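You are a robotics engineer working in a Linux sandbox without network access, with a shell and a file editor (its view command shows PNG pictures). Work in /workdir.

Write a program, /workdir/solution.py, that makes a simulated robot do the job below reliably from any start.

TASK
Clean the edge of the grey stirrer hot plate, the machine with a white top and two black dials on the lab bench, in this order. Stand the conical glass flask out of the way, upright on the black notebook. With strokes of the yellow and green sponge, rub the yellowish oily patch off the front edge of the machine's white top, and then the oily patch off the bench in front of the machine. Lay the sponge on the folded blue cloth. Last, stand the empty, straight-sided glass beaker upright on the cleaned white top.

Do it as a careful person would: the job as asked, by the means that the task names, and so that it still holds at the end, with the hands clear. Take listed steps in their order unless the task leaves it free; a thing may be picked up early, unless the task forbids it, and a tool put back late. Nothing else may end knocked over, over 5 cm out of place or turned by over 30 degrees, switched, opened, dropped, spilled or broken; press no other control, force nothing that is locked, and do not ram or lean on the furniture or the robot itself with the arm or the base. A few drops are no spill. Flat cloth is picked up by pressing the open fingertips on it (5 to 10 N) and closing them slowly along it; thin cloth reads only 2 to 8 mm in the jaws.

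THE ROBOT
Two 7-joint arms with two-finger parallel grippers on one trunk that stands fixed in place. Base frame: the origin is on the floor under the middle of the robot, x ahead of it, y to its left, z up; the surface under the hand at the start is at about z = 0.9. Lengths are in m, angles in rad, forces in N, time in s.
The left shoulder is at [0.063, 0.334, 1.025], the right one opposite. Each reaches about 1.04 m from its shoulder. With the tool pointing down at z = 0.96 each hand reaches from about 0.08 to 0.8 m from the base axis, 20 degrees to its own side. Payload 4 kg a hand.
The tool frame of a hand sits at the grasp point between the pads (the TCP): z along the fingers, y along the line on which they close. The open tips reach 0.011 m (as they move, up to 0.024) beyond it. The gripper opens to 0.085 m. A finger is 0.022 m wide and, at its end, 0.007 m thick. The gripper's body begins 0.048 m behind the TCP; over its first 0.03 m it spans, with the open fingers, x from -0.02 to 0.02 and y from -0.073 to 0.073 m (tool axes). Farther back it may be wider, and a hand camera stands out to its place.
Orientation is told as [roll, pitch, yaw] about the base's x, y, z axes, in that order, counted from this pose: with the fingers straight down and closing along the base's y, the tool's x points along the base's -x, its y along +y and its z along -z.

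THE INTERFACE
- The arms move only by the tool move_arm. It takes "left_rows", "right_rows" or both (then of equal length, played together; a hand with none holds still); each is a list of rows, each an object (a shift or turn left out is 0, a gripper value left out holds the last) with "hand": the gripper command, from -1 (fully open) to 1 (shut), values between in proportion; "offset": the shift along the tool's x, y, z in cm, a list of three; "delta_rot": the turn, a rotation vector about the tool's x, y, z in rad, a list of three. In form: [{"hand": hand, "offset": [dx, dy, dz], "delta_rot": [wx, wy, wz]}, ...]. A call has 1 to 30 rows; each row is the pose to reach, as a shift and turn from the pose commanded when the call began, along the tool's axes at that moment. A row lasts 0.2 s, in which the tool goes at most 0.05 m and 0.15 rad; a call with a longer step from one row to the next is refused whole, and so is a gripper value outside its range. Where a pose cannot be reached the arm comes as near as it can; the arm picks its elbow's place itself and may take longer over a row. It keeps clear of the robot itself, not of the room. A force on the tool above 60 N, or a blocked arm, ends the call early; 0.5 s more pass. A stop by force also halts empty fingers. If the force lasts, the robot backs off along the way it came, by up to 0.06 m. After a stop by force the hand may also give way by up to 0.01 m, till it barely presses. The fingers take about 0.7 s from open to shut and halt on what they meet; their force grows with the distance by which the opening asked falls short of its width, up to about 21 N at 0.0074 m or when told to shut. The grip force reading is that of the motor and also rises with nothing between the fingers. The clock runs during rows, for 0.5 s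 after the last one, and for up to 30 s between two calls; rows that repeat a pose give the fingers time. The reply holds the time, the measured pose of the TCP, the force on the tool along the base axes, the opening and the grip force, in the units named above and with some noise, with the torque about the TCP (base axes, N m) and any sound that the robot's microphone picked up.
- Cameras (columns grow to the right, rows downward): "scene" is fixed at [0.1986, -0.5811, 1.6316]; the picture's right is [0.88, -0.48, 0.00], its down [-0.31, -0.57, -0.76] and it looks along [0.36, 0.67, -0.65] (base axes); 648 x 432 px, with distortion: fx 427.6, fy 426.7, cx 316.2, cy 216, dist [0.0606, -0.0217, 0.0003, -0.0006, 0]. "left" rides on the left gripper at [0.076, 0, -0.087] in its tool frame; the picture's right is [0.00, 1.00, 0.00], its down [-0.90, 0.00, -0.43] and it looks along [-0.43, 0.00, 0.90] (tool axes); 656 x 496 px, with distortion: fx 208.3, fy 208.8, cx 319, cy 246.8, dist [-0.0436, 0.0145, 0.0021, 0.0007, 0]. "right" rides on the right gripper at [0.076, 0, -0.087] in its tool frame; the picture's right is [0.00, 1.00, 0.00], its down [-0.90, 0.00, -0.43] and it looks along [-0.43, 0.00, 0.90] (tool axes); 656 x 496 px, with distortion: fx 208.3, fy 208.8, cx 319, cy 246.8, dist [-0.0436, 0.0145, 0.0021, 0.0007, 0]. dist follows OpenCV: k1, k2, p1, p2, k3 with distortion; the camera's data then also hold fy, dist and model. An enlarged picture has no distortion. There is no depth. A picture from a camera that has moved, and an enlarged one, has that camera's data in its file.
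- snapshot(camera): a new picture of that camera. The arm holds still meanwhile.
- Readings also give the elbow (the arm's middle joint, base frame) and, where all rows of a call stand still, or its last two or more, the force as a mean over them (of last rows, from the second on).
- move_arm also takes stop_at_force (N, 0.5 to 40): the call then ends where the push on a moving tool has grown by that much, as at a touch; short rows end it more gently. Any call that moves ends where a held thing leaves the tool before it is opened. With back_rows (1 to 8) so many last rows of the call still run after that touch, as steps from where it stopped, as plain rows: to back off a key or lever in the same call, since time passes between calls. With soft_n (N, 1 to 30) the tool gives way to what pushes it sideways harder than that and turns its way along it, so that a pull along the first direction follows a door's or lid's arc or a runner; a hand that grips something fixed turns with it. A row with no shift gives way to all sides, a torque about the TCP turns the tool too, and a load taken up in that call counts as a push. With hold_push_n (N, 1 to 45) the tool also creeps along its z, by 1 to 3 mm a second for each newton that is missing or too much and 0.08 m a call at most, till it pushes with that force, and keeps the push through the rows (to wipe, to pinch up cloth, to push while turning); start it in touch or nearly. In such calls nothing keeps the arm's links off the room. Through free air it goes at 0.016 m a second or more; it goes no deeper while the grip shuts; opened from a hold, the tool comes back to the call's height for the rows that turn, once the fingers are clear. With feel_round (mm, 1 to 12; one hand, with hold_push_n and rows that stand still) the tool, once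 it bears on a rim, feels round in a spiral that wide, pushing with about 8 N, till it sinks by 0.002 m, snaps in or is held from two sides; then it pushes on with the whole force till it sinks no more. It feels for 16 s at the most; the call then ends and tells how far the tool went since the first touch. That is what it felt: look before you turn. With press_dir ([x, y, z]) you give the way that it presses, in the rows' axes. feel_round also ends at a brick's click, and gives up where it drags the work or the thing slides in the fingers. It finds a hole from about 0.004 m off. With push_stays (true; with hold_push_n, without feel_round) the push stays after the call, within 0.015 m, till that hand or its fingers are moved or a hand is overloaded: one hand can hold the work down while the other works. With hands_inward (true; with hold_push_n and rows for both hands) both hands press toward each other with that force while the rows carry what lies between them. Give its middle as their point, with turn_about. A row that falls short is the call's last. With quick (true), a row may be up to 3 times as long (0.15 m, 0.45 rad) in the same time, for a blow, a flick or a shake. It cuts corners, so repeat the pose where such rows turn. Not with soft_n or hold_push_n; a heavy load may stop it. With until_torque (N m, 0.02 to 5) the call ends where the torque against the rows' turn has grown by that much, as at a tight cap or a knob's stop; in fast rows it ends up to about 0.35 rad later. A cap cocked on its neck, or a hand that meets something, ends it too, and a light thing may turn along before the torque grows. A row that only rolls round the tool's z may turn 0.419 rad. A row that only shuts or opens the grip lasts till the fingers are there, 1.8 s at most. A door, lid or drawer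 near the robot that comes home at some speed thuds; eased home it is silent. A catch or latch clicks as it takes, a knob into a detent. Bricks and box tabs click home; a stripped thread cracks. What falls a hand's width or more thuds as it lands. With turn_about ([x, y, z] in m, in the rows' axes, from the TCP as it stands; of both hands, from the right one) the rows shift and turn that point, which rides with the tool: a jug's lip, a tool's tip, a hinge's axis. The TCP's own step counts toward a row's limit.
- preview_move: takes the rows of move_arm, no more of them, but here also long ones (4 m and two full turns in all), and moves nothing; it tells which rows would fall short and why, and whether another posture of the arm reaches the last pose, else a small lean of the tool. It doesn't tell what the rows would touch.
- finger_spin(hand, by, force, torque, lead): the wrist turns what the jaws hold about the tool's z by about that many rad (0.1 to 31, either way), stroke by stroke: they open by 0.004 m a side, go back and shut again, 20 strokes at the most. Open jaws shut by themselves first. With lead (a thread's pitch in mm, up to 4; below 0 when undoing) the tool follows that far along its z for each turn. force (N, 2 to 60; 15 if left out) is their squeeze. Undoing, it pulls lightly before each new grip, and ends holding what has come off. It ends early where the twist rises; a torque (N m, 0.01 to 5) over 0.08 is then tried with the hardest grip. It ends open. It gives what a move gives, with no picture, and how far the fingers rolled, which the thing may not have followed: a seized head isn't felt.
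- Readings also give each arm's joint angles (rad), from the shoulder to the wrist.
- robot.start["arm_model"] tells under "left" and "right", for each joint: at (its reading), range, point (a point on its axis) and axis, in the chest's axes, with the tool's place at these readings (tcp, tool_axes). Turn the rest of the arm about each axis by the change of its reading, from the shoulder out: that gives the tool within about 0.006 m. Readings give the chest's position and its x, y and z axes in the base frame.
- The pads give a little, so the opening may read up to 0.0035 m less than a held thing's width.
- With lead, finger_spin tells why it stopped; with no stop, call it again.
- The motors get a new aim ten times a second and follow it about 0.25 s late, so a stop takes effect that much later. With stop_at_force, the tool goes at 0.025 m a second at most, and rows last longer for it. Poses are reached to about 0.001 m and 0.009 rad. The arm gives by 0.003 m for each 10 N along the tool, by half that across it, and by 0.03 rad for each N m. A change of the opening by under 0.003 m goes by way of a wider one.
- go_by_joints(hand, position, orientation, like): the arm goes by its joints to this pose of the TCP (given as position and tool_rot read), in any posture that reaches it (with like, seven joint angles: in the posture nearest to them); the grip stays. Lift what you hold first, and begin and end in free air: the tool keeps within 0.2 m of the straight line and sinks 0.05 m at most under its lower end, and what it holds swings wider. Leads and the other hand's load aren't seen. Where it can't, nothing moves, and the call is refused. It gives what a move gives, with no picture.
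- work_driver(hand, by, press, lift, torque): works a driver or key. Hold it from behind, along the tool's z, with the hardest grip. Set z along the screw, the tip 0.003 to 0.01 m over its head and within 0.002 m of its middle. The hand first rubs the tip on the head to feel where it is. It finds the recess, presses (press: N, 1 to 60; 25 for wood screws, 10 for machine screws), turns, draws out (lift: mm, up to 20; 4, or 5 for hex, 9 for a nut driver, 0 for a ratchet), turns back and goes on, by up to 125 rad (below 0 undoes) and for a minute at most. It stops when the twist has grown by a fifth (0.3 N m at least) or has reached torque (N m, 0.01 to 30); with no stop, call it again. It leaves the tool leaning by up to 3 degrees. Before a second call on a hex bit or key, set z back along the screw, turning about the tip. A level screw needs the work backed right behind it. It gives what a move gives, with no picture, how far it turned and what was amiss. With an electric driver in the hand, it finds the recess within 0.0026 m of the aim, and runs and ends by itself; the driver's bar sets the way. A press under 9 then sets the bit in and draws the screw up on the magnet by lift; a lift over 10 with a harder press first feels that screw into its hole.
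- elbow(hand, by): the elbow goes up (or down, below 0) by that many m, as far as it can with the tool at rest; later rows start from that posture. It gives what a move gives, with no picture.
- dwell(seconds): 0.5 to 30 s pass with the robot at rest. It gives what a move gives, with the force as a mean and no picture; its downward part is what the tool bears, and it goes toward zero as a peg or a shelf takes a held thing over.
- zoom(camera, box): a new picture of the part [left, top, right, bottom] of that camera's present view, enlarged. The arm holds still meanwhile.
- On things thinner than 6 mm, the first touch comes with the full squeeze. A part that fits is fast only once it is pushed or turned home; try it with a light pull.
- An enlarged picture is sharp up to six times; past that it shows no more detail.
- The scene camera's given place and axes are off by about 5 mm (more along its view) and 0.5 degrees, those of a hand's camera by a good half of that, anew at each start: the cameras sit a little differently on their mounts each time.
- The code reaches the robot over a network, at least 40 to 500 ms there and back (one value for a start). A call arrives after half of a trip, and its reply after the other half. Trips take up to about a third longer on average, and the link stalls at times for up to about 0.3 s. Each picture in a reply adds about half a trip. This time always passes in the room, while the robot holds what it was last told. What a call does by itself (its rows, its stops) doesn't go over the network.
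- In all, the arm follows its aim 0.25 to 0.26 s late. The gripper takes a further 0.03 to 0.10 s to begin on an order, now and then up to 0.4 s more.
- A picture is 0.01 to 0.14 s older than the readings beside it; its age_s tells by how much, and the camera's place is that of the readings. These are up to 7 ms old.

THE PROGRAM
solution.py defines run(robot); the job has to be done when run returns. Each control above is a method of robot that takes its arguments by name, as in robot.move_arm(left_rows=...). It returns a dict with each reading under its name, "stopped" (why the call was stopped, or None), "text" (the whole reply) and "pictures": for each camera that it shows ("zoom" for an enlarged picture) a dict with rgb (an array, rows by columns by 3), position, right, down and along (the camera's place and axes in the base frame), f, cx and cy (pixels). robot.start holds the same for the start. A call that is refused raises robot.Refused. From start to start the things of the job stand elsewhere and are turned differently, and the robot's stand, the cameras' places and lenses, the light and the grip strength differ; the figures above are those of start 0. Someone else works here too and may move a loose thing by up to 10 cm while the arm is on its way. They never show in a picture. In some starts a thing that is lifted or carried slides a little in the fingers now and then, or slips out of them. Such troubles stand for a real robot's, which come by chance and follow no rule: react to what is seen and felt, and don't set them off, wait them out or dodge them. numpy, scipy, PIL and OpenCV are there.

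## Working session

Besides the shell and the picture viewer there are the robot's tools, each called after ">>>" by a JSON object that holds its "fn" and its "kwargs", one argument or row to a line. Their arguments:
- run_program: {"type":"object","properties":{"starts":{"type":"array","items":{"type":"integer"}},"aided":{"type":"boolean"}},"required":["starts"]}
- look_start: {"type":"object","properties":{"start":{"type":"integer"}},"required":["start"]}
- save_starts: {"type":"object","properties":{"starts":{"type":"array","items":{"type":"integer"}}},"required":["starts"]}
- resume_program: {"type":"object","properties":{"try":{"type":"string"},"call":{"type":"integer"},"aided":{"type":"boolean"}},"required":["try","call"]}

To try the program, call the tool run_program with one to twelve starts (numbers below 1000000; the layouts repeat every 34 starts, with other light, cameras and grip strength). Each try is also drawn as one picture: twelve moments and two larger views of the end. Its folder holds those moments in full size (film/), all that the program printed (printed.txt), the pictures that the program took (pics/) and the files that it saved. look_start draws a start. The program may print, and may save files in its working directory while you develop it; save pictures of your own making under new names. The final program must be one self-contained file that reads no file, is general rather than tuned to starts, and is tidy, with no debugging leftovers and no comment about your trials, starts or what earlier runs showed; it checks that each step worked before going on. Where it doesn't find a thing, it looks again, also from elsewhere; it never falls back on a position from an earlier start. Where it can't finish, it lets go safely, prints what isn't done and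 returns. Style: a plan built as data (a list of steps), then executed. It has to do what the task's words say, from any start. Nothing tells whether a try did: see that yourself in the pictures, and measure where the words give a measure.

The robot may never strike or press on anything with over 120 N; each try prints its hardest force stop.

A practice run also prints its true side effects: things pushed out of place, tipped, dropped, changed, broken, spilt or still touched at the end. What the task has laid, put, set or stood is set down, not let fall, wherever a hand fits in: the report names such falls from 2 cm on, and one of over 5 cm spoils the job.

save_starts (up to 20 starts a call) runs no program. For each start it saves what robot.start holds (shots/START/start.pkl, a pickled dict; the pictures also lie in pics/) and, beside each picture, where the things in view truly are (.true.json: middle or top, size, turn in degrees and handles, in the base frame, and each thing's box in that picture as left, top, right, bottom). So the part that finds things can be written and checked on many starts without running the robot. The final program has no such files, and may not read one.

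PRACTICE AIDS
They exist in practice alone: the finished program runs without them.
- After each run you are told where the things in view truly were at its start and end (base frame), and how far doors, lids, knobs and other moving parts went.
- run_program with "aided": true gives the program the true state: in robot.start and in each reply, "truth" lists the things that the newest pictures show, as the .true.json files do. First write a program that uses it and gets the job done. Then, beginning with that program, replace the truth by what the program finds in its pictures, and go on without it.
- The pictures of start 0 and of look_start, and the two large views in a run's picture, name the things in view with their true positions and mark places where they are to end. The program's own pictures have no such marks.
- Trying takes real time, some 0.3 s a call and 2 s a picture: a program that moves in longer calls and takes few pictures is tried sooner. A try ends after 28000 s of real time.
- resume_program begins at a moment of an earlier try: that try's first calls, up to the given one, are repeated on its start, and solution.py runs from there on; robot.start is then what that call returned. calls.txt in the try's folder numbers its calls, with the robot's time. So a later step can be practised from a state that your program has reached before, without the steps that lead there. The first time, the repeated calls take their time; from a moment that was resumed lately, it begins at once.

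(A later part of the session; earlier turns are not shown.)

```bash
cd /workdir/dev; sed -n 940,1391p src.py
```

```text
            grasp = pose_at(xy, z + glass.grip_height, arm.bearing(xy) + turn, lean)
            if not glass.spout or abs(wrap(grasp[3] - spout, np.pi)) < 0.9:
                yield 0.004 * abs(turn) + 0.03 * (lean - glass.leans[0]), grasp

    def fallen_grasps(self, arm, glass):
        """Yields (cost, grasp) pairs from which a quarter turn of lean sets the glass upright."""
        (xy, z, mouth), (length, radius) = self.places[glass], glass.circles[0]
        xy = xy + (glass.grip_height - length / 2) * unit(mouth)
        for lean in np.arange(-0.6, -0.05, 0.1):
            grasp = pose_at(xy, z + radius + 0.002, arm.unwound(mouth, xy), lean)
            if abs(backed(grasp, HOVER + WRIST)[1]) < HALF_WIDTH:
                yield 0.03 * abs(lean + 0.4), grasp

    def glass_grasp(self, arm, glass):
        """The roomiest grasp; one that may graze will do, since the fingers feel their way in."""
        grasps = self.fallen_grasps if self.has_fallen(glass) else self.upright_grasps
        options = [(cost, [backed(grasp, HOVER), grasp, at_height(grasp, grasp[2] + CARRY_GAP)])
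                   for cost, grasp in grasps(arm, glass)]
        choice = self.choose(arm, options, self.obstacles(glass), least=-2 * LEAST_ROOM)
        if choice is None:
            raise Setback(f"there is no room to grip the {glass.name}")
        return choice[1]

    def line_up(self, arm, glass):
        """Brings the hand over a glass till a close look confirms its place; gives the grasp."""
        self.locate(glass, arm)
        for _ in range(6):
            grasp = self.glass_grasp(arm, glass)
            self.travel(arm, backed(grasp, HOVER))
            view = arm.look()
            place = self.examine(arm, view, glass, self.places[glass])
            if not place:
                self.locate(glass, arm)
                continue
            place = self.places[glass] = place._replace(xy=place.xy - camera_skew(view, arm.pose))
            if self.has_fallen(glass):
                exact = self.glass_grasp(arm, glass)
                askew = abs(exact[3] - grasp[3]) > 0.1
            else:
                exact = pose_at(place.xy, *grasp[2:])
                askew = glass.spout and abs(wrap(grasp[3] - place.yaw, np.pi)) > 1.0
            if distance(exact, grasp) < 0.006 and not askew:
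                return exact
        raise Setback(f"the hand did not get in line with the {glass.name}")

    def take_glass(self, glass):
        arm = self.arms[glass.hand]
        grasp = self.line_up(arm, glass)
        arm.go(backed(grasp, 0.055), pace=0.008)
        if arm.feel(grasp) or self.sag(arm, glass) is None:
            arm.go(backed(grasp, HOVER), pace=0.015)
            raise Setback(f"the fingers did not get round the {glass.name}")
        arm.load, arm.source = glass, grasp
        arm.grip(glass.grip_width - 0.012)
        if abs(arm.opening - glass.grip_width) > 0.007:
            raise Setback(f"the fingers did not close on the {glass.name}")
        arm.first_sag = self.sag(arm, glass) or 0.0

    def sag(self, arm, glass):
        """The rim's sag in a new picture; a glass taken from its side does not show one."""
        return 0.0 if self.has_fallen(glass) else rim_sag(arm.look(), glass, arm.pose)

    def held_sag(self, arm):
        """How far the held glass has slid down in the fingers."""
        glass = arm.load
        if arm.opening < glass.grip_width - 0.008:
            raise Setback(f"the {glass.name} slipped out of the fingers")
        sag = self.sag(arm, glass)
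        return 0.0 if sag is None else max(sag - arm.first_sag, 0.0)

    def lift_glass(self, arm, foot):
        """Raises the held glass till its foot is at a height, watching the hold on the way."""
        start = arm.pose
        for pose in in_steps([start, at_height(start, foot + arm.load.grip_height)], 0.065):
            arm.go(pose, pace=0.008)
            if self.held_sag(arm) > 0.016:
                raise Setback(f"the {arm.load.name} slid down in the fingers")

    def glass_stand(self, arm, slab):
        """The pose in which the held glass stands on the middle of a slab."""
        glass, xy = arm.load, self.places[slab].xy
        lean, options = arm.source[4] + (np.pi / 2 if self.has_fallen(glass) else 0), []
        for turn in np.arange(-1.2, 1.21, 0.1):
            stand = pose_at(xy, slab.top + glass.grip_height, arm.bearing(xy) + turn, lean)
            options.append((0.004 * abs(turn), [stand, backed(stand, HOVER)]))
        choice = self.choose(arm, options, self.obstacles(glass))
        if choice is None:
            raise Setback(f"there is no room over the {slab.name}")
        return choice[0]

    def stand_glass(self, glass, slab):
        """Stands a glass upright on the middle of a slab, and sees that it stands there."""
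        arm = self.arms[glass.hand]
        if arm.load is not glass:
            self.take_glass(glass)
        self.lift_glass(arm, max(self.places[glass].z, slab.top) + CARRY_GAP)
        cruise = arm.pose[2]
        for _ in range(4):
            stand = self.glass_stand(arm, slab)
            self.travel(arm, at_height(stand, cruise))
            if not self.still_there(slab, arm):
                continue
            low = stand[2] + self.held_sag(arm) + CARRY_GAP
            if low > cruise - 0.01:
                break
            arm.go(at_height(stand, low), pace=0.015)
            if self.still_there(slab, arm):
                break
        else:
            raise Setback(f"the {slab.name} did not stay in one place")
        if not self.touch_down(arm, stand[2]):
            arm.go(at_height(stand, cruise), pace=0.015)
            raise Setback(f"the {slab.name} was not felt under the {glass.name}")
        self.places[glass] = Place(stand[:2], slab.top, self.places[glass].yaw)
        self.release(arm)
        seen = self.examine(arm, arm.look(), glass, self.places[glass])
        self.places[glass] = seen or self.locate(glass, arm)
        if not self.rests_on(glass, slab):
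            raise Setback(f"the {glass.name} does not stand on the {slab.name}")

    # ---- the sponge

    def sponge_grasp(self, arm, place):
        """A grasp across the sponge's middle, as square to it as there is room for, or None."""
        bearing, options = arm.bearing(place.xy), []
        for end, skew in product((0, np.pi), np.arange(-0.4, 0.41, 0.1)):
            turn = wrap(place.yaw + end + skew - bearing)
            grasp = pose_at(place.xy, place.z + SPONGE.grip_height, bearing + turn, SPONGE.lean)
            if abs(turn) < 2.2:
                cost = 0.002 * abs(turn + 0.3) + 0.07 * skew ** 2
                options.append((cost, [backed(grasp, SPONGE_HOVER), grasp]))
        blocks = self.obstacles(WHITE_TOP) if place.z == WHITE_TOP.top else self.obstacles()
        choice = self.choose(arm, options, blocks)
        return choice and choice[1]

    def draw_sponge_clear(self, arm):
        """Slides the sponge into the open under the shut fingertips, which press behind its middle
        so that it does not roll over."""
        place, options = self.places[SPONGE], []
        for length, way in product((0.03, 0.05, 0.07), np.arange(0, 6.2, np.pi / 6)):
            end = place._replace(xy=place.xy + length * unit(way))
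            grasp = self.sponge_grasp(arm, end)
            if grasp is None:
                continue
            around = Grid(end.xy, SPONGE.size[1], 0.005).xy
            crowding = np.mean(self.surface_height(around) != place.z)
            cost = 0.1 * (length + crowding) + max(ROOM - clearance([grasp], self.obstacles()), 0)
            xy, z = place.xy - 0.016 * unit(way), place.z + SPONGE.height + 0.016
            for turn in np.arange(-1.5, 1.51, 0.25):
                press = pose_at(xy, z, arm.bearing(xy) + turn, SPONGE.lean)
                drawn = pose_at(xy + length * unit(way), *press[2:])
                options.append((cost + 0.002 * abs(turn), [backed(press, HOVER), press, drawn]))
        choice = self.choose(arm, options, self.obstacles(), opening=0.0)
        if choice is None:
            raise Setback("there is no room to get at the sponge")
        above, press, drawn = choice
        self.travel(arm, above)
        arm.grip(0.0)
        arm.feel(at_height(press, press[2] - 0.012), force=6.0)
        arm.go(at_height(drawn, arm.pose[2] - 0.003), pace=0.005)
        arm.go(backed(drawn, SPONGE_HOVER), pace=0.02)
        arm.grip(OPEN)

    def take_sponge(self):
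        """Pinches the sponge across its middle, unless the hand holds it already."""
        arm = self.arms[SPONGE.hand]
        if arm.load is SPONGE:
            return
        self.places[SPONGE] = self.spot_sponge(arm.look()) or self.locate(SPONGE, arm)
        for _ in range(6):
            before = self.places[SPONGE]
            grasp = self.sponge_grasp(arm, before)
            if grasp is None:
                self.draw_sponge_clear(arm)
            else:
                self.travel(arm, backed(grasp, SPONGE_HOVER))
            view = arm.look()
            place = self.spot_sponge(view)
            if not place:
                self.locate(SPONGE, arm)
                continue
            place = self.places[SPONGE] = place._replace(xy=place.xy - camera_skew(view, arm.pose))
            shift, turn = distance(place.xy, before.xy), wrap(place.yaw - before.yaw, np.pi)
            if grasp is not None and shift < 0.006 and abs(turn) < 0.1:
                break
        else:
            raise Setback("the hand did not get in line with the sponge")
        grasp = pose_at(place.xy, *grasp[2:])
        arm.go(backed(grasp, 0.05), pace=0.015)
        if arm.feel(grasp) and arm.pose[2] > grasp[2] + 0.005:
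            arm.go(backed(grasp, SPONGE_HOVER), pace=0.02)
            raise Setback("the fingers did not get round the sponge")
        arm.load, arm.source = SPONGE, grasp
        arm.grip(SPONGE.grip_width)
        arm.go(at_height(grasp, grasp[2] + 0.07), pace=0.012)
        self.look_with_sponge(arm)

    @staticmethod
    def look_with_sponge(arm):
        view = arm.look()
        if not sponge_sits_well(view, arm.pose):
            raise Setback("the sponge does not sit well in the fingers")
        return view

    def lay_sponge(self):
        """Lays the sponge on the middle of the cloth, and sees that it lies there."""
        arm = self.arms[SPONGE.hand]
        self.take_sponge()
        for _ in range(4):
            front, over = self.way_to_cloth(arm)
            self.travel(arm, front)
            self.look_with_sponge(arm)
            if self.still_there(CLOTH, arm):
                break
        else:
            raise Setback("the cloth did not stay in one place")
        arm.go(over, pace=0.02)
        if not self.touch_down(arm, CLOTH.top + SPONGE.hang):
            arm.go(front, pace=0.02)
            raise Setback("the cloth was not felt under the sponge")
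        self.release(arm)
        arm.go(front)
        self.still_there(CLOTH, arm)
        self.places[SPONGE] = self.spot_sponge(arm.look()) or self.locate(SPONGE, arm)
        if not self.rests_on(SPONGE, CLOTH):
            raise Setback("the sponge does not lie on the cloth")

    def way_to_cloth(self, arm):
        """Poses before the cloth and just over it: coming in low keeps the wrist off the shelf."""
        xy, z, options = self.places[CLOTH].xy, CLOTH.top + SPONGE.hang + 0.02, []
        for turn, short in product(np.arange(-0.9, 0.91, 0.1), (0, 0.012, 0.025)):
            heading = arm.bearing(xy) + turn
            over = pose_at(xy - short * unit(heading), z, heading, SPONGE.lean)
            front = pose_at(xy - 0.19 * unit(heading), z + 0.14, heading, SPONGE.lean)
            options.append((0.004 * abs(turn) + 0.5 * short, [front, over]))
        choice = self.choose(arm, options, self.obstacles())
        if choice is None:
            raise Setback("there is no room over the cloth")
        return choice

    # ---- the oil

    def oil_field(self, surface):
        """The grid, its height and the cells in which oil is sought on a surface."""
        top = self.places[WHITE_TOP]
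        if surface == "white top":
            grid = Grid(top.xy, 0.12, 0.001)
            return grid, top.z, self.margin(grid.xy, WHITE_TOP) > -0.004
        middle = top.xy - (DIALS_SHIFT + 0.09) * unit(top.yaw)
        grid = Grid(middle, 0.15, 0.001)
        return grid, BENCH, outside(grid.xy, middle, (0.07, MACHINE_HALF[1] + 0.02), top.yaw) < 0

    def front_strip(self, grid):
        """The cells along the white top's front edge."""
        xy, _, yaw = self.places[WHITE_TOP]
        half = WHITE_TOP.size[0] / 2
        return outside(grid.xy, xy - (half - 0.04) * unit(yaw), (0.028, half - 0.04), yaw) < 0

    def look_for_oil(self, arm, surface):
        """The cells with oil on a surface, from the first viewpoint that shows its patch."""
        grid, z, region = self.oil_field(surface)
        known = self.patches[surface]
        if known.any():
            region = region & (grid.grown(known, 0.04) > 0)
        middle = grid.xy[region].mean(0)
        for turn in (0, 0.5, -0.5):
            heading = arm.bearing(middle) + turn
            xy = middle - 0.18 * unit(heading)
            options = [(0.05 * rise, [pose_at(xy, z + 0.11 + rise, heading, SPONGE.lean)])
                       for rise in (0, 0.05, 0.1, 0.15)]
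            choice = self.choose(arm, options, self.obstacles(), load=SPONGE)
            if choice is None:
                continue
            self.travel(arm, choice[0])
            view = self.look_with_sponge(arm)
            view = arm.zoom(view, middle, (z,), 0.11) or view
            oil, examined = find_oil(view, grid, z, region & ~self.behind_glass(view, grid, z))
            if oil.any():
                return oil if known.any() else oil & (grid.grown(blobs(oil)[0], 0.04) > 0)
            if known.any() and examined[known].mean() > 0.95:
                return oil
        raise Setback(f"the patch on the {surface} was not seen")

    def behind_glass(self, view, grid, z):
        hidden = np.zeros(grid.xy.shape[:2], bool)
        for glass in GLASSES:
            if self.arms[glass.hand].load is not glass:
                xy, foot, _ = self.places[glass]
                for level in np.linspace(foot, foot + glass.circles[0][0], 10):
                    if z <= level < view.eye[2] - 0.02:
                        scale = (view.eye[2] - z) / (view.eye[2] - level)
                        shadow = view.eye[:2] + scale * (xy - view.eye[:2])
                        hidden |= distance(grid.xy, shadow) < scale * glass.profile[0][1] + 0.005
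        return hidden

    def free_lanes(self, arm, spots, z, heading, room):
        """Yields the ends of lanes across a heading that have room around them, and for each spot
        how much of the sponge's width passes over it there (0 to 1)."""
        middle, frame = spots.mean(0), np.array([unit(heading), unit(heading + np.pi / 2)])
        along, across = ((spots - middle) @ frame.T).T
        lattice = Grid((0, 0), distance(spots, middle).max() + SWEEP[1], 0.003).xy
        pose = pose_at(middle, z + SPONGE.grip_height, heading, SPONGE.lean)
        shifts = lattice @ frame
        if z == WHITE_TOP.top:
            free = clearance([pose], self.obstacles(WHITE_TOP), load=SPONGE, shifts=shifts) > room
            free &= self.margin(middle + shifts, WHITE_TOP) > 0.022
        else:
            free = clearance([pose], self.obstacles(), load=SPONGE, shifts=shifts) > room
        for row, clear in zip(lattice, free):
            under = np.clip((SWEEP[0] - np.abs(along - row[0, 0])) / 0.015, 0, 1)
            useful = (np.abs(row[:, 1:] - across[under > 0]) < SWEEP[1]).any(1)
            for stretch in blobs([clear & useful])[:1]:
                first, last = row[stretch[0]][[0, -1]]
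                swept = (np.minimum(across + SWEEP[1], last[1])
                         - np.maximum(across - SWEEP[1], first[1]))
                ends = [pose_at(middle + end @ frame, *pose[2:]) for end in (first, last)]
                if last[1] - first[1] > 0.03 and all(map(arm.reaches, ends)):
                    yield ends, under * np.maximum(swept, 0) / (2 * SWEEP[1])

    def plan_lanes(self, arm, spots, z):
        """A few lanes, as roomy as can be, that take the sponge over all the spots, or None."""
        spots = spots[::len(spots) // 400 + 1]
        bearing = arm.bearing(spots.mean(0))
        for room in (ROOM, 0.018, 0.012, 0.007):
            options = [(1 - 0.05 * abs(turn), ends, share) for turn in np.arange(-1.2, 1.21, 0.2)
                       for ends, share in self.free_lanes(arm, spots, z, bearing + turn, room)]
            lanes, lacking = [], np.full(len(spots), 0.9)
            while options and len(lanes) < 4:
                ends, share = best_of((ease * lacking @ np.minimum(share, lacking), (ends, share))
                                      for ease, ends, share in options)
                lanes.append(ends)
                lacking = np.maximum(lacking - share, 0)
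                if lacking.max() < 0.35:
                    return lanes
        return None

    def rub(self, arm, spots, z):
        """One round of strokes to and fro over some spots, at a steady push."""
        lanes = self.plan_lanes(arm, spots, z)
        if lanes is None and z == BENCH and self.arms[BEAKER.hand].load is None:
            self.hold_beaker_aside(spots.mean(0))
            lanes = self.plan_lanes(arm, spots, z)
        if lanes is None:
            raise Setback("there is no room for the strokes")
        for ends in lanes:
            above = at_height(np.mean(ends, 0), z + SPONGE.hang + 0.02)
            self.travel(arm, above)
            touched = self.touch_down(arm, z + SPONGE.hang)
            for _ in range(STROKES // 2 if touched else 0):
                arm.go(*(at_height(end, arm.pose[2]) for end in (*ends, above)), pace=0.01,
                       hold_push_n=RUB_FORCE, press_dir=(-UP @ axes(above)).tolist())
            arm.go(above, pace=0.012)
            if not touched:
                raise Setback("the sponge did not meet the surface")

    def hold_beaker_aside(self, patch):
        """Picks the beaker up early, as it stands where the sponge has to go."""
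        arm = self.arms[BEAKER.hand]
        self.rest(SPONGE.hand)
        self.take_glass(BEAKER)
        self.lift_glass(arm, WHITE_TOP.top + CARRY_GAP)
        self.travel(arm, pose_at(patch + (0, 0.22), arm.pose[2], -0.8, arm.source[4]))

    def rub_off(self, surface):
        """Rubs till no oil shows, then over the whole patch again for a film that hardly shows."""
        arm = self.arms[SPONGE.hand]
        self.take_sponge()
        grid, z, region = self.oil_field(surface)
        patch = self.patches.setdefault(surface, region & self.front_strip(grid))
        polished = False
        for _ in range(8):
            oil = self.look_for_oil(arm, surface)
            if polished and not oil.any():
                return
            patch |= oil
            if z == BENCH:
                self.watch_beaker()
            polished = not oil.any()
            self.rub(arm, grid.xy[patch], z)
        raise Setback(f"oil still shows on the {surface}")

    def watch_beaker(self):
        """Checks where the beaker stands, since the strokes on the bench pass close to it."""
        arm = self.arms[BEAKER.hand]
        if arm.load is None:
            seen = self.examine(arm, arm.look(), BEAKER, self.places[BEAKER])
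            self.places[BEAKER] = seen or self.locate(BEAKER, arm)

    # ---- the last look

    def review(self, *pairs):
        """With the hands clear, looks at (thing, slab) pairs; what has left its slab goes back."""
        for side in self.arms:
            if self.arms[side].load is None:
                self.rest(side)
        for thing, slab in pairs:
            for each in (slab, thing):
                self.locate(each, self.arms[thing.hand])
            if not self.rests_on(thing, slab):
                if thing is SPONGE:
                    self.lay_sponge()
                else:
                    self.stand_glass(thing, slab)
                raise Setback(f"the {thing.name} had to be put back on the {slab.name}")


Step = namedtuple("Step", "aim action arguments")

PLAN = [
    Step("find the things on the bench", Job.survey, ()),
    Step("stand the flask on the notebook", Job.stand_glass, (FLASK, NOTEBOOK)),
    Step("take the sponge", Job.take_sponge, ()),
    Step("rub the oil off the white top", Job.rub_off, ("white top",)),
    Step("rub the oil off the bench", Job.rub_off, ("bench",)),
    Step("lay the sponge on the cloth", Job.lay_sponge, ()),
    Step("see that the flask and the sponge stay put", Job.review,
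         ((FLASK, NOTEBOOK), (SPONGE, CLOTH))),
    Step("stand the beaker on the white top", Job.stand_glass, (BEAKER, WHITE_TOP)),
    Step("see that all stays put with the hands clear", Job.review,
         ((FLASK, NOTEBOOK), (SPONGE, CLOTH), (BEAKER, WHITE_TOP))),
]


def attempt(aim, action, *arguments):
    """Does one action; False, with the reason printed, if it did not work."""
    try:
        action(*arguments)
    except Setback as setback:
        print(f"Could not {aim}: {setback}.")
        return False
    return True


def carry_out(job, step):
    """Does a step; after a setback the hands are freed and it is begun again."""
    for _ in range(ATTEMPTS):
        if attempt(step.aim, step.action, job, *step.arguments):
            return True
        for side, arm in job.arms.items():
            attempt(f"free the {side} hand", job.put_back, arm)
    return False


def run(robot):
    job = Job(robot)
    for index, step in enumerate(PLAN):
        if not carry_out(job, step):
            for side in job.arms:
                attempt(f"take the {side} hand clear", job.rest, side)
            print("Not done: " + "; ".join(left.aim for left in PLAN[index:]) + ".")
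            return
    print("All steps are done.")
```

```bash
cd /workdir/dev; cat sm.py; cat chk.py; cat v.py; ls /workdir; ls /workdir/dev
```

```text
import sys,re,glob
for d in sorted(glob.glob(f'/workdir/runs/{sys.argv[1]}_start*'),key=lambda d:int(d.split('start')[1])):
    L=open(d+'/log.txt').read().split('\n')
    g=lambda k:[l.split('=> ')[1].strip() for l in L if k in l and '=>' in l]
    sc=lambda k:' '.join(x.split('score ')[1][2:]+('N' if x.startswith('None') else '') for x in g(k))
    sag=lambda k:' '.join(x if x=='None' else str(round(1000*float(x))) for x in g(k))
    print(d.split('_')[-1],'| fl',sc('measure_glass flask'),'sag',sag('rim_sag flask'),'| bk',sc('measure_glass beaker'),'sag',sag('rim_sag beaker'),'| top',sc('] white top'),'nb',sc('] notebook'),'cl',sc('] blue cloth'),'cyl',sc('find_cyl'),'bal',sc('find_bal'),'| oil',' '.join(re.search(r'\d+',x)[0] for x in g('find_oil')),'| room',min(float(l.split('room ')[1]) for l in L if 'room ' in l and '> ' in l))
# before / after of both patches, from the left lookout, for clean (unaided) runs
import sys,glob,json,cv2,numpy as np; import src_018 as S; from mont import mont
def pic(f):
    p=json.load(open(f[:-3]+'json')); p={k:(np.array(v) if isinstance(v,list) else v) for k,v in p.items()}; p['rgb']=cv2.imread(f)[...,::-1].copy(); return p
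ims=[];L=[]
for d in sorted([d for a in sys.argv[1:] for d in glob.glob(f'../runs/{a}_start*')],key=lambda d:(d.split('_')[0],int(d.split('start')[1]))):
    fs=[f for f in sorted(glob.glob(d+'/pics/*_left.png')) if np.linalg.norm(np.array(json.load(open(f[:-3]+'json'))['position'])-[0.3415,0.35,1.3675])<0.03]
    top=S.find_slab([S.View(pic(f),'open') for f in sorted(glob.glob(d+'/pics/00[0-6]_[lr]*.png'))],S.WHITE_TOP)
    row=[]
    for f in (fs[0],fs[-1]):
        v=S.View(pic(f),'open'); col=[]
        for mid,z,half in ((top.xy-(0.03,0),1.0,(0.07,0.1)),(top.xy-(0.25,0.02),0.9,(0.07,0.1))):
            t,_=v.from_above(S.Grid(mid,half,0.001),z); t=S.blur(t,1.0); t=t-np.median(t.reshape(-1,3),0); m=t.mean(2,keepdims=True)
            col.append(np.clip(140*np.exp(m*0.8+3*(t-m)),0,255).astype(np.uint8)[::-1,::-1,::-1])
        row.append(np.vstack(col))
    ims.append(np.pad(np.hstack(row),((0,6),(0,8),(0,0)))); L.append(d.split('_')[1]+' before|after')
mont(ims,'m1.png',cols=4,scale=0.9,labels=L)
import sys
from geo import *; from mont import mont
fs=[f for a in sys.argv[2:] for f in sorted(glob.glob('/workdir/runs/'+a))]
ims=[cv2.resize(rec(f)[0]['rgb'][...,::-1],None,fx=1,fy=1) if f.endswith('pkl') else cv2.imread(f) for f in fs]
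H=int(sys.argv[1])
ims=[cv2.resize(i,(int(i.shape[1]*H/i.shape[0]),H),interpolation=cv2.INTER_AREA) for i in ims]
mont(ims,'m1.png',cols=min(len(ims),max(1,1500//max(i.shape[1] for i in ims))),labels=[f.split('/')[3].split('_')[1]+' '+f.split('/')[-1][:22] for f in fs])
dev
pics
runs
shots
solution.py
start0
aided.py
aided_run.py
base.py
c1.py
c2.py
c3.py
chk.py
e1.py
e10.py
e11.py
e12.py
e13.py
e14.py
e15.py
e16.py
e17.py
e2.py
e3.py
e4.py
e5.py
e6.py
e7.py
e8.py
e9.py
ed.py
g.py
geo.py
jt.py
l1.py
l2.py
l3.py
l4.py
l5.py
l6.py
l7.py
m1.png
m2.png
mont.py
n1.py
oilv.py
p1.py
p2.py
p3.py
s1.py
s2.py
s3.py
s4.py
s5.py
s6.py
sm.py
src.py
src_018.py
stage.py
t2.py
tab.py
v.py
vis.py
wrap.py
```

View /workdir/dev/m1.png

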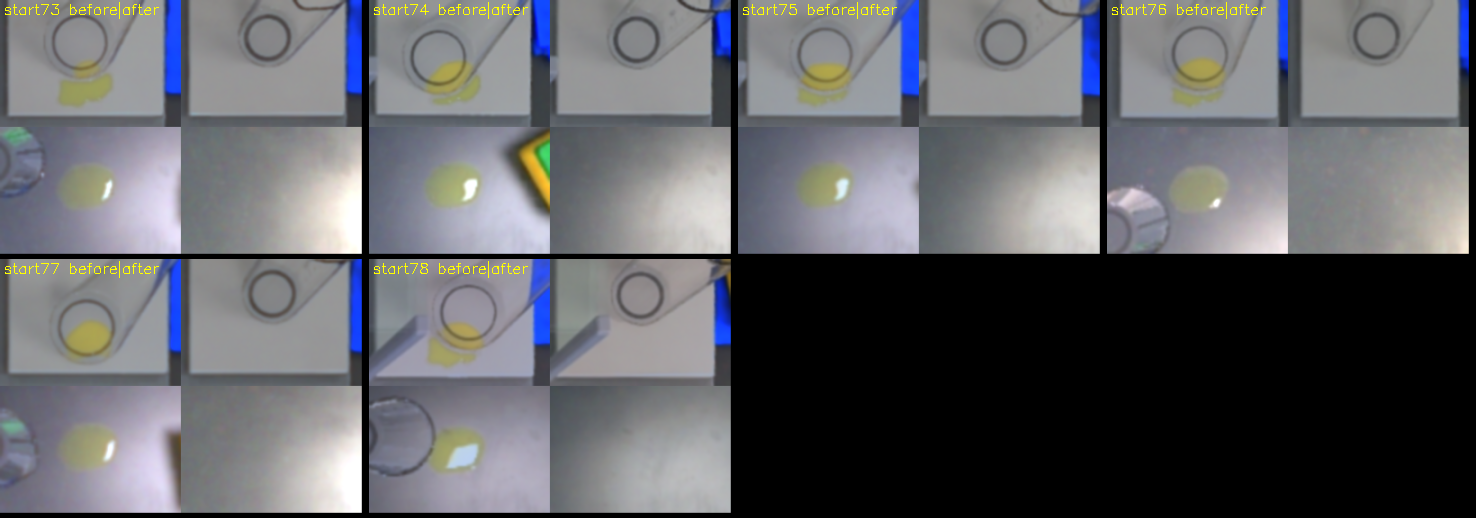

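```bash
cd /workdir/runs; ls | tail -20; ls 030_start76 | head -30; grep -v "^ *call" 030_start76/log.txt | cut -c1-170 | head -120
```

```text
020_start71
020_start72
021_start49
021_start50
021_start51
021_start52
022_start50
023_start53
024_start53
025_start54
026_start50
027_start4
028_start69
029_start69
030_start73
030_start74
030_start75
030_start76
030_start77
030_start78
calls.txt
film
film.png
lanes_078.pkl
lanes_110.pkl
lanes_149.pkl
lanes_183.pkl
log.txt
pics
printed.txt
solution.py
x_000_start_left.pkl
x_000_start_right.pkl
x_000_start_scene.pkl
x_003_survey_left.pkl
x_004_survey_right.pkl
x_005_examine_left_zoom.pkl
x_006_examine_right_zoom.pkl
x_007_locate_left.pkl
x_008_locate_right.pkl
x_009_examine_left_zoom.pkl
x_010_examine_left_zoom.pkl
x_011_examine_right_zoom.pkl
x_012_examine_right_zoom.pkl
x_013_locate_left.pkl
x_014_locate_right.pkl
x_015_examine_left_zoom.pkl
x_016_examine_left_zoom.pkl
x_017_examine_right_zoom.pkl
x_018_examine_right_zoom.pkl
STEP find the things on the bench
  1 6.2 l survey 27 [0.3006, 0.3501, 1.2606] [0.002, 0.354, -3.14] F [0.4, -0.4, -0.1] w 0.0848 0.1 el [-0.09, 0.29, 1.42] q [-0.3, -0.4, -0.1, 1.5, -0.1, 1.7, 0.2]  
  2 12.5 r survey 27 [0.3596, -0.1001, 1.2797] [-0.002, 0.351, 3.14] F [-0.5, 0.2, -0.1] w 0.0849 0.0 el [0.07, -0.33, 1.44] q [0.8, 0.0, -0.0, 1.1, 0.3, 1.7, -0.8]  
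    > 4 find_slab [., ., ., .] white top None => (0.6820 0.1740 z1.000 yaw0) score 0.65
    > 4 find_slab [., ., ., .] notebook None => (0.5180 -0.2060 z0.913 yaw90) score 0.70
    > 4 find_slab [., ., ., .] blue cloth None => (0.8020 -0.0500 z0.920 yaw9) score 0.54
    > 5 measure_glass beaker (0.3800 0.2525 z0.900 yaw0) => (0.3824 0.2525 z0.900 yaw78) score 0.73
    > 6 measure_glass flask (0.6600 0.1700 z1.000 yaw0) => (0.6640 0.1812 z1.000 yaw0) score 0.52
    > 6 find_sponge 0.9000 => (0.5556 -0.0259 z0.900 yaw-41) 
    > 6 find_cylinder [., ., ., .] (0.8020 -0.0500 z0.920 yaw9) => [0.712, -0.216] score 0.57
    > 6 find_balance [., ., ., .] (0.6820 0.1740 z1.000 yaw0) => [0.622, 0.4465] score 0.50
STEP stand the flask on the notebook
    > 9 measure_glass flask (0.6640 0.1812 z1.000 yaw0) => None score 0.37
    > 10 measure_glass flask (0.6650 0.1725 z1.000 yaw0) => None score 0.37
    > 11 measure_glass flask (0.5325 -0.3500 z0.900 yaw0) => None score 0.23
    > 12 measure_glass flask (0.5300 -0.3200 z0.900 yaw0) => None score 0.24
    > 15 measure_glass flask (0.6640 0.1812 z1.000 yaw0) => None score 0.37
    > 16 measure_glass flask (0.6650 0.1725 z1.000 yaw0) => None score 0.37
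    > 17 measure_glass flask (0.5300 -0.3500 z0.900 yaw0) => None score 0.23
    > 18 measure_glass flask (0.5300 -0.3200 z0.900 yaw0) => None score 0.24
  19 29.4 r locate J [0.4203, -0.0607, 1.2795] [-0.002, 0.396, 3.142] F [0.2, 0.1, -0.3] w 0.0849 0.0 el [0.11, -0.27, 1.44] q [0.9, 0.2, 0.1, 1.0, 0.3, 1.7, -0.7]  
  20 31.0 r locate J [0.4807, -0.0199, 1.2796] [0.0, 0.445, -3.14] F [0.3, -1.3, -0.1] w 0.0849 0.0 el [0.15, -0.22, 1.42] q [0.9, 0.3, 0.1, 0.8, 0.3, 1.7, -0.7]  
  21 32.4 r locate 2 [0.4786, -0.0204, 1.269] [0.002, 0.454, -3.138] F [-1.3, 0.2, -0.2] w 0.0849 0.3 el [0.14, -0.23, 1.43] q [0.9, 0.3, 0.1, 0.9, 0.3, 1.6, -0.7]  
    > 24 measure_glass flask (0.6640 0.1812 z1.000 yaw0) => (0.6608 0.1780 z1.000 yaw0) score 0.78
    > choose glass_grasp [[0.624, 0.1465, 1.1887, 0.7082, 0.65], [0.6608, 0.178, 1.125, 0.7082, 0.65], [0.6608, 0.178, 1.15, 0.7082, 0.65]] room 0.1058
  25 35.9 r line_up J [0.5155, 0.0218, 1.2689] [-0.004, 0.499, -2.962] F [-0.7, 0.2, -0.3] w 0.0849 0.1 el [0.17, -0.22, 1.41] q [0.8, 0.4, -0.0, 0.8, 0.3, 1.6, -0.6]  
  26 37.5 r line_up J [0.5513, 0.0635, 1.2692] [0.002, 0.55, -2.781] F [0.0, 0.1, -0.4] w 0.0849 0.1 el [0.2, -0.2, 1.4] q [0.8, 0.5, 0.0, 0.6, 0.2, 1.5, -0.4]  
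  27 39.2 r line_up J [0.5879, 0.1049, 1.2492] [0.004, 0.597, -2.609] F [1.5, -0.6, 0.3] w 0.0849 0.1 el [0.23, -0.18, 1.38] q [0.7, 0.6, -0.0, 0.6, 0.1, 1.4, -0.2]  
  28 40.9 r line_up J [0.6241, 0.1467, 1.2296] [0.0, 0.65, -2.433] F [-0.2, -0.8, -0.4] w 0.0849 0.0 el [0.27, -0.17, 1.35] q [0.7, 0.7, -0.1, 0.5, 0.1, 1.3, -0.0]  
  29 42.5 r line_up 3 [0.6243, 0.1454, 1.1892] [0.0, 0.651, -2.433] F [0.4, -0.3, 0.1] w 0.0849 0.1 el [0.26, -0.18, 1.37] q [0.7, 0.6, -0.1, 0.7, 0.1, 1.1, -0.0]  
    > 31 measure_glass flask (0.6608 0.1780 z1.000 yaw0) => (0.6568 0.1732 z1.000 yaw0) score 0.88
    > 31 camera_skew [0.6243, 0.1454, 1.1892, 0.7086, 0.651] => [-0.0021, 0.0025] 
    > choose glass_grasp [[0.622, 0.1394, 1.1887, 0.7027, 0.65], [0.6589, 0.1707, 1.125, 0.7027, 0.65], [0.6589, 0.1707, 1.15, 0.7027, 0.65]] room 0.1058
  32 45.1 r line_up 2 [0.6212, 0.1401, 1.1886] [0.0, 0.65, -2.442] F [-0.7, 0.1, 0.3] w 0.0849 0.0 el [0.25, -0.19, 1.37] q [0.7, 0.6, -0.1, 0.8, 0.1, 1.1, -0.0]  
    > 34 measure_glass flask (0.6589 0.1707 z1.000 yaw0) => (0.6573 0.1731 z1.000 yaw0) score 0.87
    > 34 camera_skew [0.6212, 0.1401, 1.1886, 0.6996, 0.65] => [-0.0018, 0.0021] 
  35 48.3 r take_glass 5 [0.6337, 0.1507, 1.1682] [0.0, 0.65, -2.442] F [0.0, -0.8, 0.3] w 0.0849 0.1 el [0.26, -0.18, 1.36] q [0.7, 0.6, -0.1, 0.8, 0.1, 1.1, -0.0]  
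  36 51.4 r take_glass 11 [0.6592, 0.1701, 1.1254] [0.0, 0.649, -2.433] F [0.1, 0.5, -1.4] w 0.0849 0.1 el [0.28, -0.16, 1.34] q [0.7, 0.7, -0.1, 0.7, 0.1, 1.0, -0.0]  
    > 37 rim_sag flask [0.6592, 0.1701, 1.1254, 0.7086, 0.649] => -0.0090 
  38 54.4 r take_glass 3 [0.6592, 0.1701, 1.1253] [0.0, 0.649, -2.433] F [0.2, 0.2, 0.0] w 0.0361 19.9 el [0.28, -0.16, 1.34] q [0.7, 0.7, -0.1, 0.7, 0.1, 1.0, -0.0]  
    > 39 rim_sag flask [0.6592, 0.1701, 1.1253, 0.7086, 0.649] => 0.0000 
      * conical flask [0.659, 0.17, 1.096] 0 90.0
  40 57.1 r lift_glass 5 [0.6601, 0.1705, 1.1489] [0.0, 0.649, -2.433] F [0.0, -0.3, -2.1] w 0.0361 21.4 el [0.29, -0.16, 1.33] q [0.7, 0.8, -0.1, 0.6, 0.1, 1.1, -0.0]  
    > 41 rim_sag flask [0.6601, 0.1705, 1.1489, 0.7086, 0.649] => 0.0000 
    > choose glass_stand [[0.518, -0.206, 1.038, 0.2742, 0.65], [0.4714, -0.2191, 1.1017, 0.2742, 0.65]] room 0.1447
      * conical flask [0.635, 0.107, 1.097] 0 86.0
  42 59.8 r stand_glass J [0.636, 0.1075, 1.149] [-0.003, 0.646, -2.51] F [1.2, -0.4, -0.5] w 0.0361 20.6 el [0.26, -0.21, 1.38] q [0.5, 0.6, -0.2, 1.0, 0.2, 1.0, -0.1]  
      * conical flask [0.612, 0.044, 1.096] 0 82.0
  43 61.5 r stand_glass J [0.6131, 0.0441, 1.1488] [-0.004, 0.651, -2.579] F [-0.7, -1.1, -1.9] w 0.0361 20.4 el [0.21, -0.26, 1.41] q [0.5, 0.4, -0.2, 1.2, 0.2, 0.9, -0.
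      * conical flask [0.588, -0.018, 1.097] 0 78.0
  44 63.3 r stand_glass J [0.5884, -0.0182, 1.1494] [0.0, 0.651, -2.648] F [0.6, 0.3, -0.5] w 0.0361 20.8 el [0.17, -0.29, 1.43] q [0.4, 0.3, -0.2, 1.4, 0.1, 0.8, -0.1]  
      * conical flask [0.564, -0.081, 1.097] 0 74.0
  45 64.8 r stand_glass J [0.5649, -0.081, 1.1492] [0.0, 0.653, -2.716] F [-0.6, 0.4, -1.0] w 0.0361 21.1 el [0.13, -0.32, 1.44] q [0.3, 0.2, -0.2, 1.6, 0.1, 0.8, -0.1]  
      * conical flask [0.541, -0.144, 1.097] 0 69.0
  46 66.4 r stand_glass J [0.5417, -0.1436, 1.1494] [-0.003, 0.646, -2.793] F [0.2, -0.4, -2.0] w 0.0361 20.4 el [0.08, -0.33, 1.45] q [0.2, 0.1, -0.1, 1.7, 0.0, 0.8, -0.
      * conical flask [0.517, -0.207, 1.097] 0 65.0
  47 67.8 r stand_glass J [0.5178, -0.2063, 1.149] [0.007, 0.649, -2.864] F [0.3, -0.3, -1.5] w 0.0361 20.1 el [0.04, -0.34, 1.45] q [0.2, -0.1, -0.1, 1.8, -0.0, 0.8, 0.0
    > 48 find_slab [.] notebook (0.5180 -0.2060 z0.913 yaw90) => (0.5340 -0.2060 z0.913 yaw93) score 0.42
    > 49 rim_sag flask [0.5178, -0.2063, 1.149, 0.2734, 0.649] => 0.0000 
      * conical flask [0.516, -0.205, 1.01] 1 65.0
  50 72.0 r stand_glass 7 [0.5172, -0.2053, 1.0629] [-0.009, 0.649, -2.873] F [-0.1, 1.1, -0.7] w 0.0361 20.5 el [0.07, -0.33, 1.45] q [0.2, 0.0, -0.1, 2.0, -0.0, 0.5, 0.
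    > 51 find_slab [.] notebook (0.5180 -0.2060 z0.913 yaw90) => (0.5180 -0.2020 z0.913 yaw90) score 0.61
      * conical flask [0.518, -0.206, 0.986] 0 65.0
  52 76.2 r touch_down 15 [0.5186, -0.2058, 1.0382] [0.0, 0.655, -2.867] F [-0.6, 0.3, 1.2] w 0.0361 20.6 el [0.08, -0.33, 1.44] q [0.2, 0.0, -0.1, 2.1, -0.0, 0.4, 0.0] s
  53 77.9 r release 3 [0.5175, -0.2056, 1.0383] [0.0, 0.655, -2.867] F [-0.2, -0.1, 0.2] w 0.0444 0.1 el [0.08, -0.34, 1.44] q [0.2, 0.0, -0.1, 2.1, -0.0, 0.4, 0.0]  
  54 79.9 r release 3 [0.5176, -0.2056, 1.0383] [0.0, 0.655, -2.867] F [0.3, 0.0, -1.1] w 0.0849 0.1 el [0.08, -0.34, 1.44] q [0.2, 0.0, -0.1, 2.1, -0.0, 0.4, 0.0]  
  55 82.2 r release 7 [0.4718, -0.2188, 1.1026] [0.0, 0.656, -2.868] F [0.2, 0.2, -0.4] w 0.0849 0.0 el [0.0, -0.34, 1.44] q [0.2, -0.1, -0.1, 2.0, -0.1, 0.6, 0.1]  
    > 57 measure_glass flask (0.5180 -0.2060 z0.913 yaw0) => (0.5180 -0.2020 z0.913 yaw0) score 0.60
STEP take the sponge
    > 58 find_sponge 0.9000 => (0.5503 -0.0249 z0.900 yaw-41) 
    > choose sponge_grasp [[0.5864, -0.0562, 1.027, 2.4275, 0.45], [0.5503, -0.0249, 0.928, 2.4275, 0.45]] room 0.0425
  59 87.8 r take_sponge J [0.5011, -0.1783, 1.1029] [0.0, 0.602, -2.33] F [0.0, 0.1, -0.2] w 0.0849 0.0 el [0.08, -0.34, 1.44] q [-0.3, 0.1, -0.4, 1.8, -0.5, 0.9, 1.0]  
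  60 90.0 r take_sponge J [0.529, -0.1374, 1.1029] [0.002, 0.55, -1.789] F [0.0, 0.0, 0.1] w 0.0849 0.1 el [0.19, -0.35, 1.43] q [-0.1, 0.3, -0.2, 1.4, -0.5, 1.2, 1.4]  
  61 92.4 r take_sponge J [0.5577, -0.0967, 1.0653] [-0.004, 0.497, -1.255] F [0.1, -0.3, 0.4] w 0.0849 0.0 el [0.3, -0.28, 1.37] q [0.2, 0.6, 0.1, 1.1, -0.5, 1.6, 1.8]  
  62 95.0 r take_sponge J [0.5863, -0.0559, 1.0272] [-0.002, 0.447, -0.71] F [-0.6, 0.2, 0.0] w 0.0849 0.2 el [0.4, -0.27, 1.26] q [0.2, 1.0, -0.4, 0.5, -0.1, 1.9, 1.9]  
    > 63 find_sponge 0.9000 => (0.5484 -0.0333 z0.900 yaw-41) 
    > 63 camera_skew [0.5863, -0.0559, 1.0272, 2.4325, 0.447] => [-0.0013, -0.0015] 
    > choose sponge_grasp [[0.5859, -0.0631, 1.027, 2.4292, 0.45], [0.5497, -0.0318, 0.928, 2.4292, 0.45]] room 0.0378
  64 97.1 r take_sponge 2 [0.5856, -0.0596, 1.0269] [0.005, 0.45, -0.716] F [-0.3, 0.2, -0.1] w 0.0849 0.2 el [0.4, -0.27, 1.26] q [0.2, 1.0, -0.4, 0.5, -0.1, 1.9, 2.0]  
  65 98.5 r take_sponge 2 [0.5861, -0.0632, 1.0268] [-0.004, 0.447, -0.712] F [-0.1, 0.2, -0.4] w 0.0849 0.2 el [0.4, -0.27, 1.27] q [0.2, 1.0, -0.4, 0.5, -0.1, 1.9, 2.0]
    > 66 find_sponge 0.9000 => (0.5482 -0.0335 z0.900 yaw-41) 
    > 66 camera_skew [0.5861, -0.0632, 1.0268, 2.4313, 0.447] => [-0.0015, -0.0017] 
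  67 101.1 r take_sponge 5 [0.5669, -0.0459, 0.9751] [0.004, 0.45, -0.709] F [-0.4, -0.1, -0.8] w 0.0849 0.0 el [0.39, -0.28, 1.28] q [0.2, 0.9, -0.4, 0.8, -0.1, 1.7, 2.0
  68 104.3 r take_sponge 11 [0.5488, -0.0302, 0.9258] [-0.004, 0.454, -0.712] F [-0.8, -0.2, 0.5] w 0.0849 0.1 el [0.39, -0.28, 1.28] q [0.2, 0.9, -0.4, 0.9, -0.1, 1.5, 2
  69 106.4 r take_sponge 3 [0.5498, -0.0299, 0.9298] [0.0, 0.454, -0.712] F [0.2, 0.2, 5.4] w 0.0351 10.8 el [0.39, -0.28, 1.28] q [0.2, 0.9, -0.4, 0.9, -0.1, 1.5, 2.0]  
      * sponge [0.548, -0.033, 0.977] None None
  70 108.7 r take_sponge 7 [0.549, -0.0334, 0.9958] [-0.003, 0.455, -0.712] F [-0.5, 0.3, -0.3] w 0.034 8.6 el [0.38, -0.28, 1.29] q [0.2, 0.9, -0.4, 0.8, -0.1, 1.7, 1.9]
    > 71 sponge_sits_well [0.549, -0.0334, 0.9958, 2.4309, 0.455] => True 
STEP rub the oil off the white top
    > choose look_for_oil [[0.5092, 0.0556, 1.11, 0.7178, 0.45]] room 0.0810
      * sponge [0.549, -0.033, 1.051] None None
  72 111.2 r look_for_oil 4 [0.5494, -0.0334, 1.0698] [-0.002, 0.448, -0.714] F [0.7, 0.7, 0.4] w 0.034 8.8 el [0.38, -0.27, 1.3] q [0.2, 0.9, -0.4, 0.6, -0.1, 1.9, 1.9] 
      * sponge [0.539, -0.011, 1.071] None None
  73 113.2 r look_for_oil J [0.5397, -0.0112, 1.09] [0.004, 0.456, -1.141] F [-0.2, 0.2, -0.4] w 0.034 9.2 el [0.32, -0.28, 1.35] q [0.2, 0.7, -0.3, 0.9, -0.3, 1.6, 1.5] 
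      * sponge [0.529, 0.012, 1.091] None None
  74 115.3 r look_for_oil J [0.5291, 0.0108, 1.1105] [0.0, 0.45, -1.567] F [-0.5, 0.9, -0.6] w 0.034 9.7 el [0.24, -0.25, 1.4] q [0.4, 0.5, 0.0, 1.1, -0.4, 1.4, 1.2]  
      * sponge [0.519, 0.034, 1.091] None None
  75 117.9 r look_for_oil J [0.5191, 0.0334, 1.1098] [0.004, 0.449, -1.992] F [0.4, -0.5, 0.1] w 0.034 8.7 el [0.19, -0.25, 1.42] q [0.6, 0.4, 0.1, 1.3, -0.3, 1.1, 0.7]  
      * sponge [0.51, 0.056, 1.091] None None
  76 120.8 r look_for_oil J [0.5092, 0.056, 1.1105] [0.005, 0.451, -2.422] F [0.2, -0.3, -0.2] w 0.034 9.2 el [0.16, -0.22, 1.42] q [0.9, 0.4, 0.2, 1.3, -0.1, 1.0, 0.1]  
    > 77 sponge_sits_well [0.5092, 0.056, 1.1105, 0.7174, 0.451] => True 
    > 78 find_oil 1.0000 <18606 cells> => [<830 cells>, <18367 cells>] 
    > lanes [[[0.6732, 0.1245, 1.028, 0.5278, 0.45], [0.6173, 0.2204, 1.028, 0.5278, 0.45]], [[0.6483, 0.1128, 1.028, 0.3278, 0.45], [0.6173, 0.2037, 1.028, 0.3278, 0.45]
      * sponge [0.578, 0.114, 1.091] None None
  79 124.7 r rub J [0.5777, 0.1142, 1.1107] [0.0, 0.447, -2.519] F [0.3, 0.2, -0.9] w 0.034 9.3 el [0.22, -0.15, 1.37] q [0.9, 0.6, 0.3, 0.9, -0.2, 1.2, 0.0]  
      * sponge [0.612, 0.143, 1.065] None None
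  80 126.3 r rub J [0.6114, 0.143, 1.0841] [-0.002, 0.448, -2.565] F [0.5, -0.8, 0.0] w 0.034 9.3 el [0.26, -0.14, 1.34] q [0.8, 0.7, 0.1, 0.8, -0.0, 1.2, -0.1]  
      * sponge [0.646, 0.173, 1.038] None None
  81 128.2 r rub J [0.6452, 0.1724, 1.0566] [-0.002, 0.449, -2.611] F [0.4, 0.0, 0.3] w 0.034 9.0 el [0.29, -0.1, 1.29] q [0.8, 0.9, 0.2, 0.5, -0.1, 1.3, -0.2]  
      * sponge [0.646, 0.173, 1.018] None None
  82 131.6 r touch_down 13 [0.6456, 0.1724, 1.0348] [-0.002, 0.449, -2.611] F [-0.7, 0.3, 2.2] w 0.0343 9.1 el [0.29, -0.1, 1.29] q [0.8, 0.9, 0.2, 0.6, -0.1, 1.2, -0.2] 
      * sponge [0.643, 0.176, 1.016] None None
  83 137.4 r rub 24 [0.643, 0.175, 1.0289] [-0.002, 0.459, -2.616] F [-1.1, 2.2, 5.3] w 0.0348 10.9 el [0.29, -0.1, 1.29] q [0.8, 0.9, 0.2, 0.7, -0.1, 1.2, -0.2]  
      * sponge [0.646, 0.173, 1.016] None None
  84 143.2 r rub 24 [0.6461, 0.1721, 1.0288] [0.005, 0.45, -2.611] F [-1.9, 3.0, 5.7] w 0.0348 10.3 el [0.29, -0.1, 1.29] q [0.8, 0.9, 0.2, 0.6, -0.1, 1.2, -0.2]  
  85 148.9 r rub 24 [0.6452, 0.1721, 1.0287] [-0.005, 0.447, -2.618] F [-1.2, 3.5, 5.2] w 0.0348 10.5 el [0.29, -0.1, 1.29] q [0.8, 0.9, 0.2, 0.6, -0.1, 1.2, -0.2]  
  86 154.7 r rub 24 [0.6449, 0.1728, 1.0289] [0.002, 0.45, -2.613] F [-1.9, 2.5, 5.7] w 0.0348 10.3 el [0.29, -0.1, 1.29] q [0.8, 0.9, 0.2, 0.6, -0.1, 1.2, -0.2]  
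      * sponge [0.647, 0.17, 1.033] None None
  87 156.4 r rub 4 [0.646, 0.1697, 1.052] [0.009, 0.445, -2.611] F [-0.8, -0.1, 0.2] w 0.0339 8.7 el [0.3, -0.1, 1.29] q [0.8, 0.9, 0.2, 0.5, -0.1, 1.3, -0.2]  
      * sponge [0.647, 0.17, 1.037] None None
```

```bash
cd /workdir/dev; ls ../runs/030_start77 | grep -i oil; ls ../runs/030_start76 | grep -i oil;  grep -n "find_oil\|> lanes" ../runs/030_start77/log.txt | cut -c1-400; python3 v.py 330 '030_start77/x_0*look_for_oil*zoom.pkl' '030_start77/x_006*' '030_start76/x_0*look_for_oil*zoom.pkl' '030_start73/x_0*look_for_oil*zoom.pkl' '030_start76/x_009*' '030_start76/x_006*'
```

```text
x_056_look_for_oil_right_zoom.pkl
x_079_look_for_oil_right_zoom.pkl
x_084_look_for_oil_right_zoom.pkl
x_108_look_for_oil_right_zoom.pkl
x_133_look_for_oil_right_zoom.pkl
x_078_look_for_oil_right_zoom.pkl
x_110_look_for_oil_right_zoom.pkl
x_142_look_for_oil_right_zoom.pkl
x_147_look_for_oil_right_zoom.pkl
x_181_look_for_oil_right_zoom.pkl
x_215_look_for_oil_right_zoom.pkl
79:    > 56 find_oil 1.0000 <18606 cells> => [<0 cells>, <17866 cells>] 
80:    > lanes [[[0.5441, 0.1045, 1.028, 0.2191, 0.45], [0.5167, 0.2275, 1.028, 0.2191, 0.45]], [[0.5383, 0.1032, 1.028, 0.2191, 0.45], [0.5135, 0.2145, 1.028, 0.2191, 0.45]]] room 0.0410
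120:    > 79 find_oil 1.0000 <18606 cells> => [<0 cells>, <17866 cells>] 
130:    > 84 find_oil 0.9000 <28804 cells> => [<2526 cells>, <26752 cells>] 
132:    > lanes [[[0.3268, 0.1086, 0.928, 0.2694, 0.45], [0.3108, 0.1664, 0.928, 0.2694, 0.45]], [[0.3315, 0.1371, 0.928, 1.0694, 0.45], [0.2868, 0.1617, 0.928, 1.0694, 0.45]]] room 0.0255
169:    > 108 find_oil 0.9000 <14857 cells> => [<0 cells>, <14857 cells>] 
171:    > lanes [[[0.3268, 0.1086, 0.928, 0.2694, 0.45], [0.3108, 0.1664, 0.928, 0.2694, 0.45]], [[0.3315, 0.1371, 0.928, 1.0694, 0.45], [0.2868, 0.1617, 0.928, 1.0694, 0.45]]] room 0.0255
210:    > 133 find_oil 0.9000 <14857 cells> => [<0 cells>, <14857 cells>] 
```

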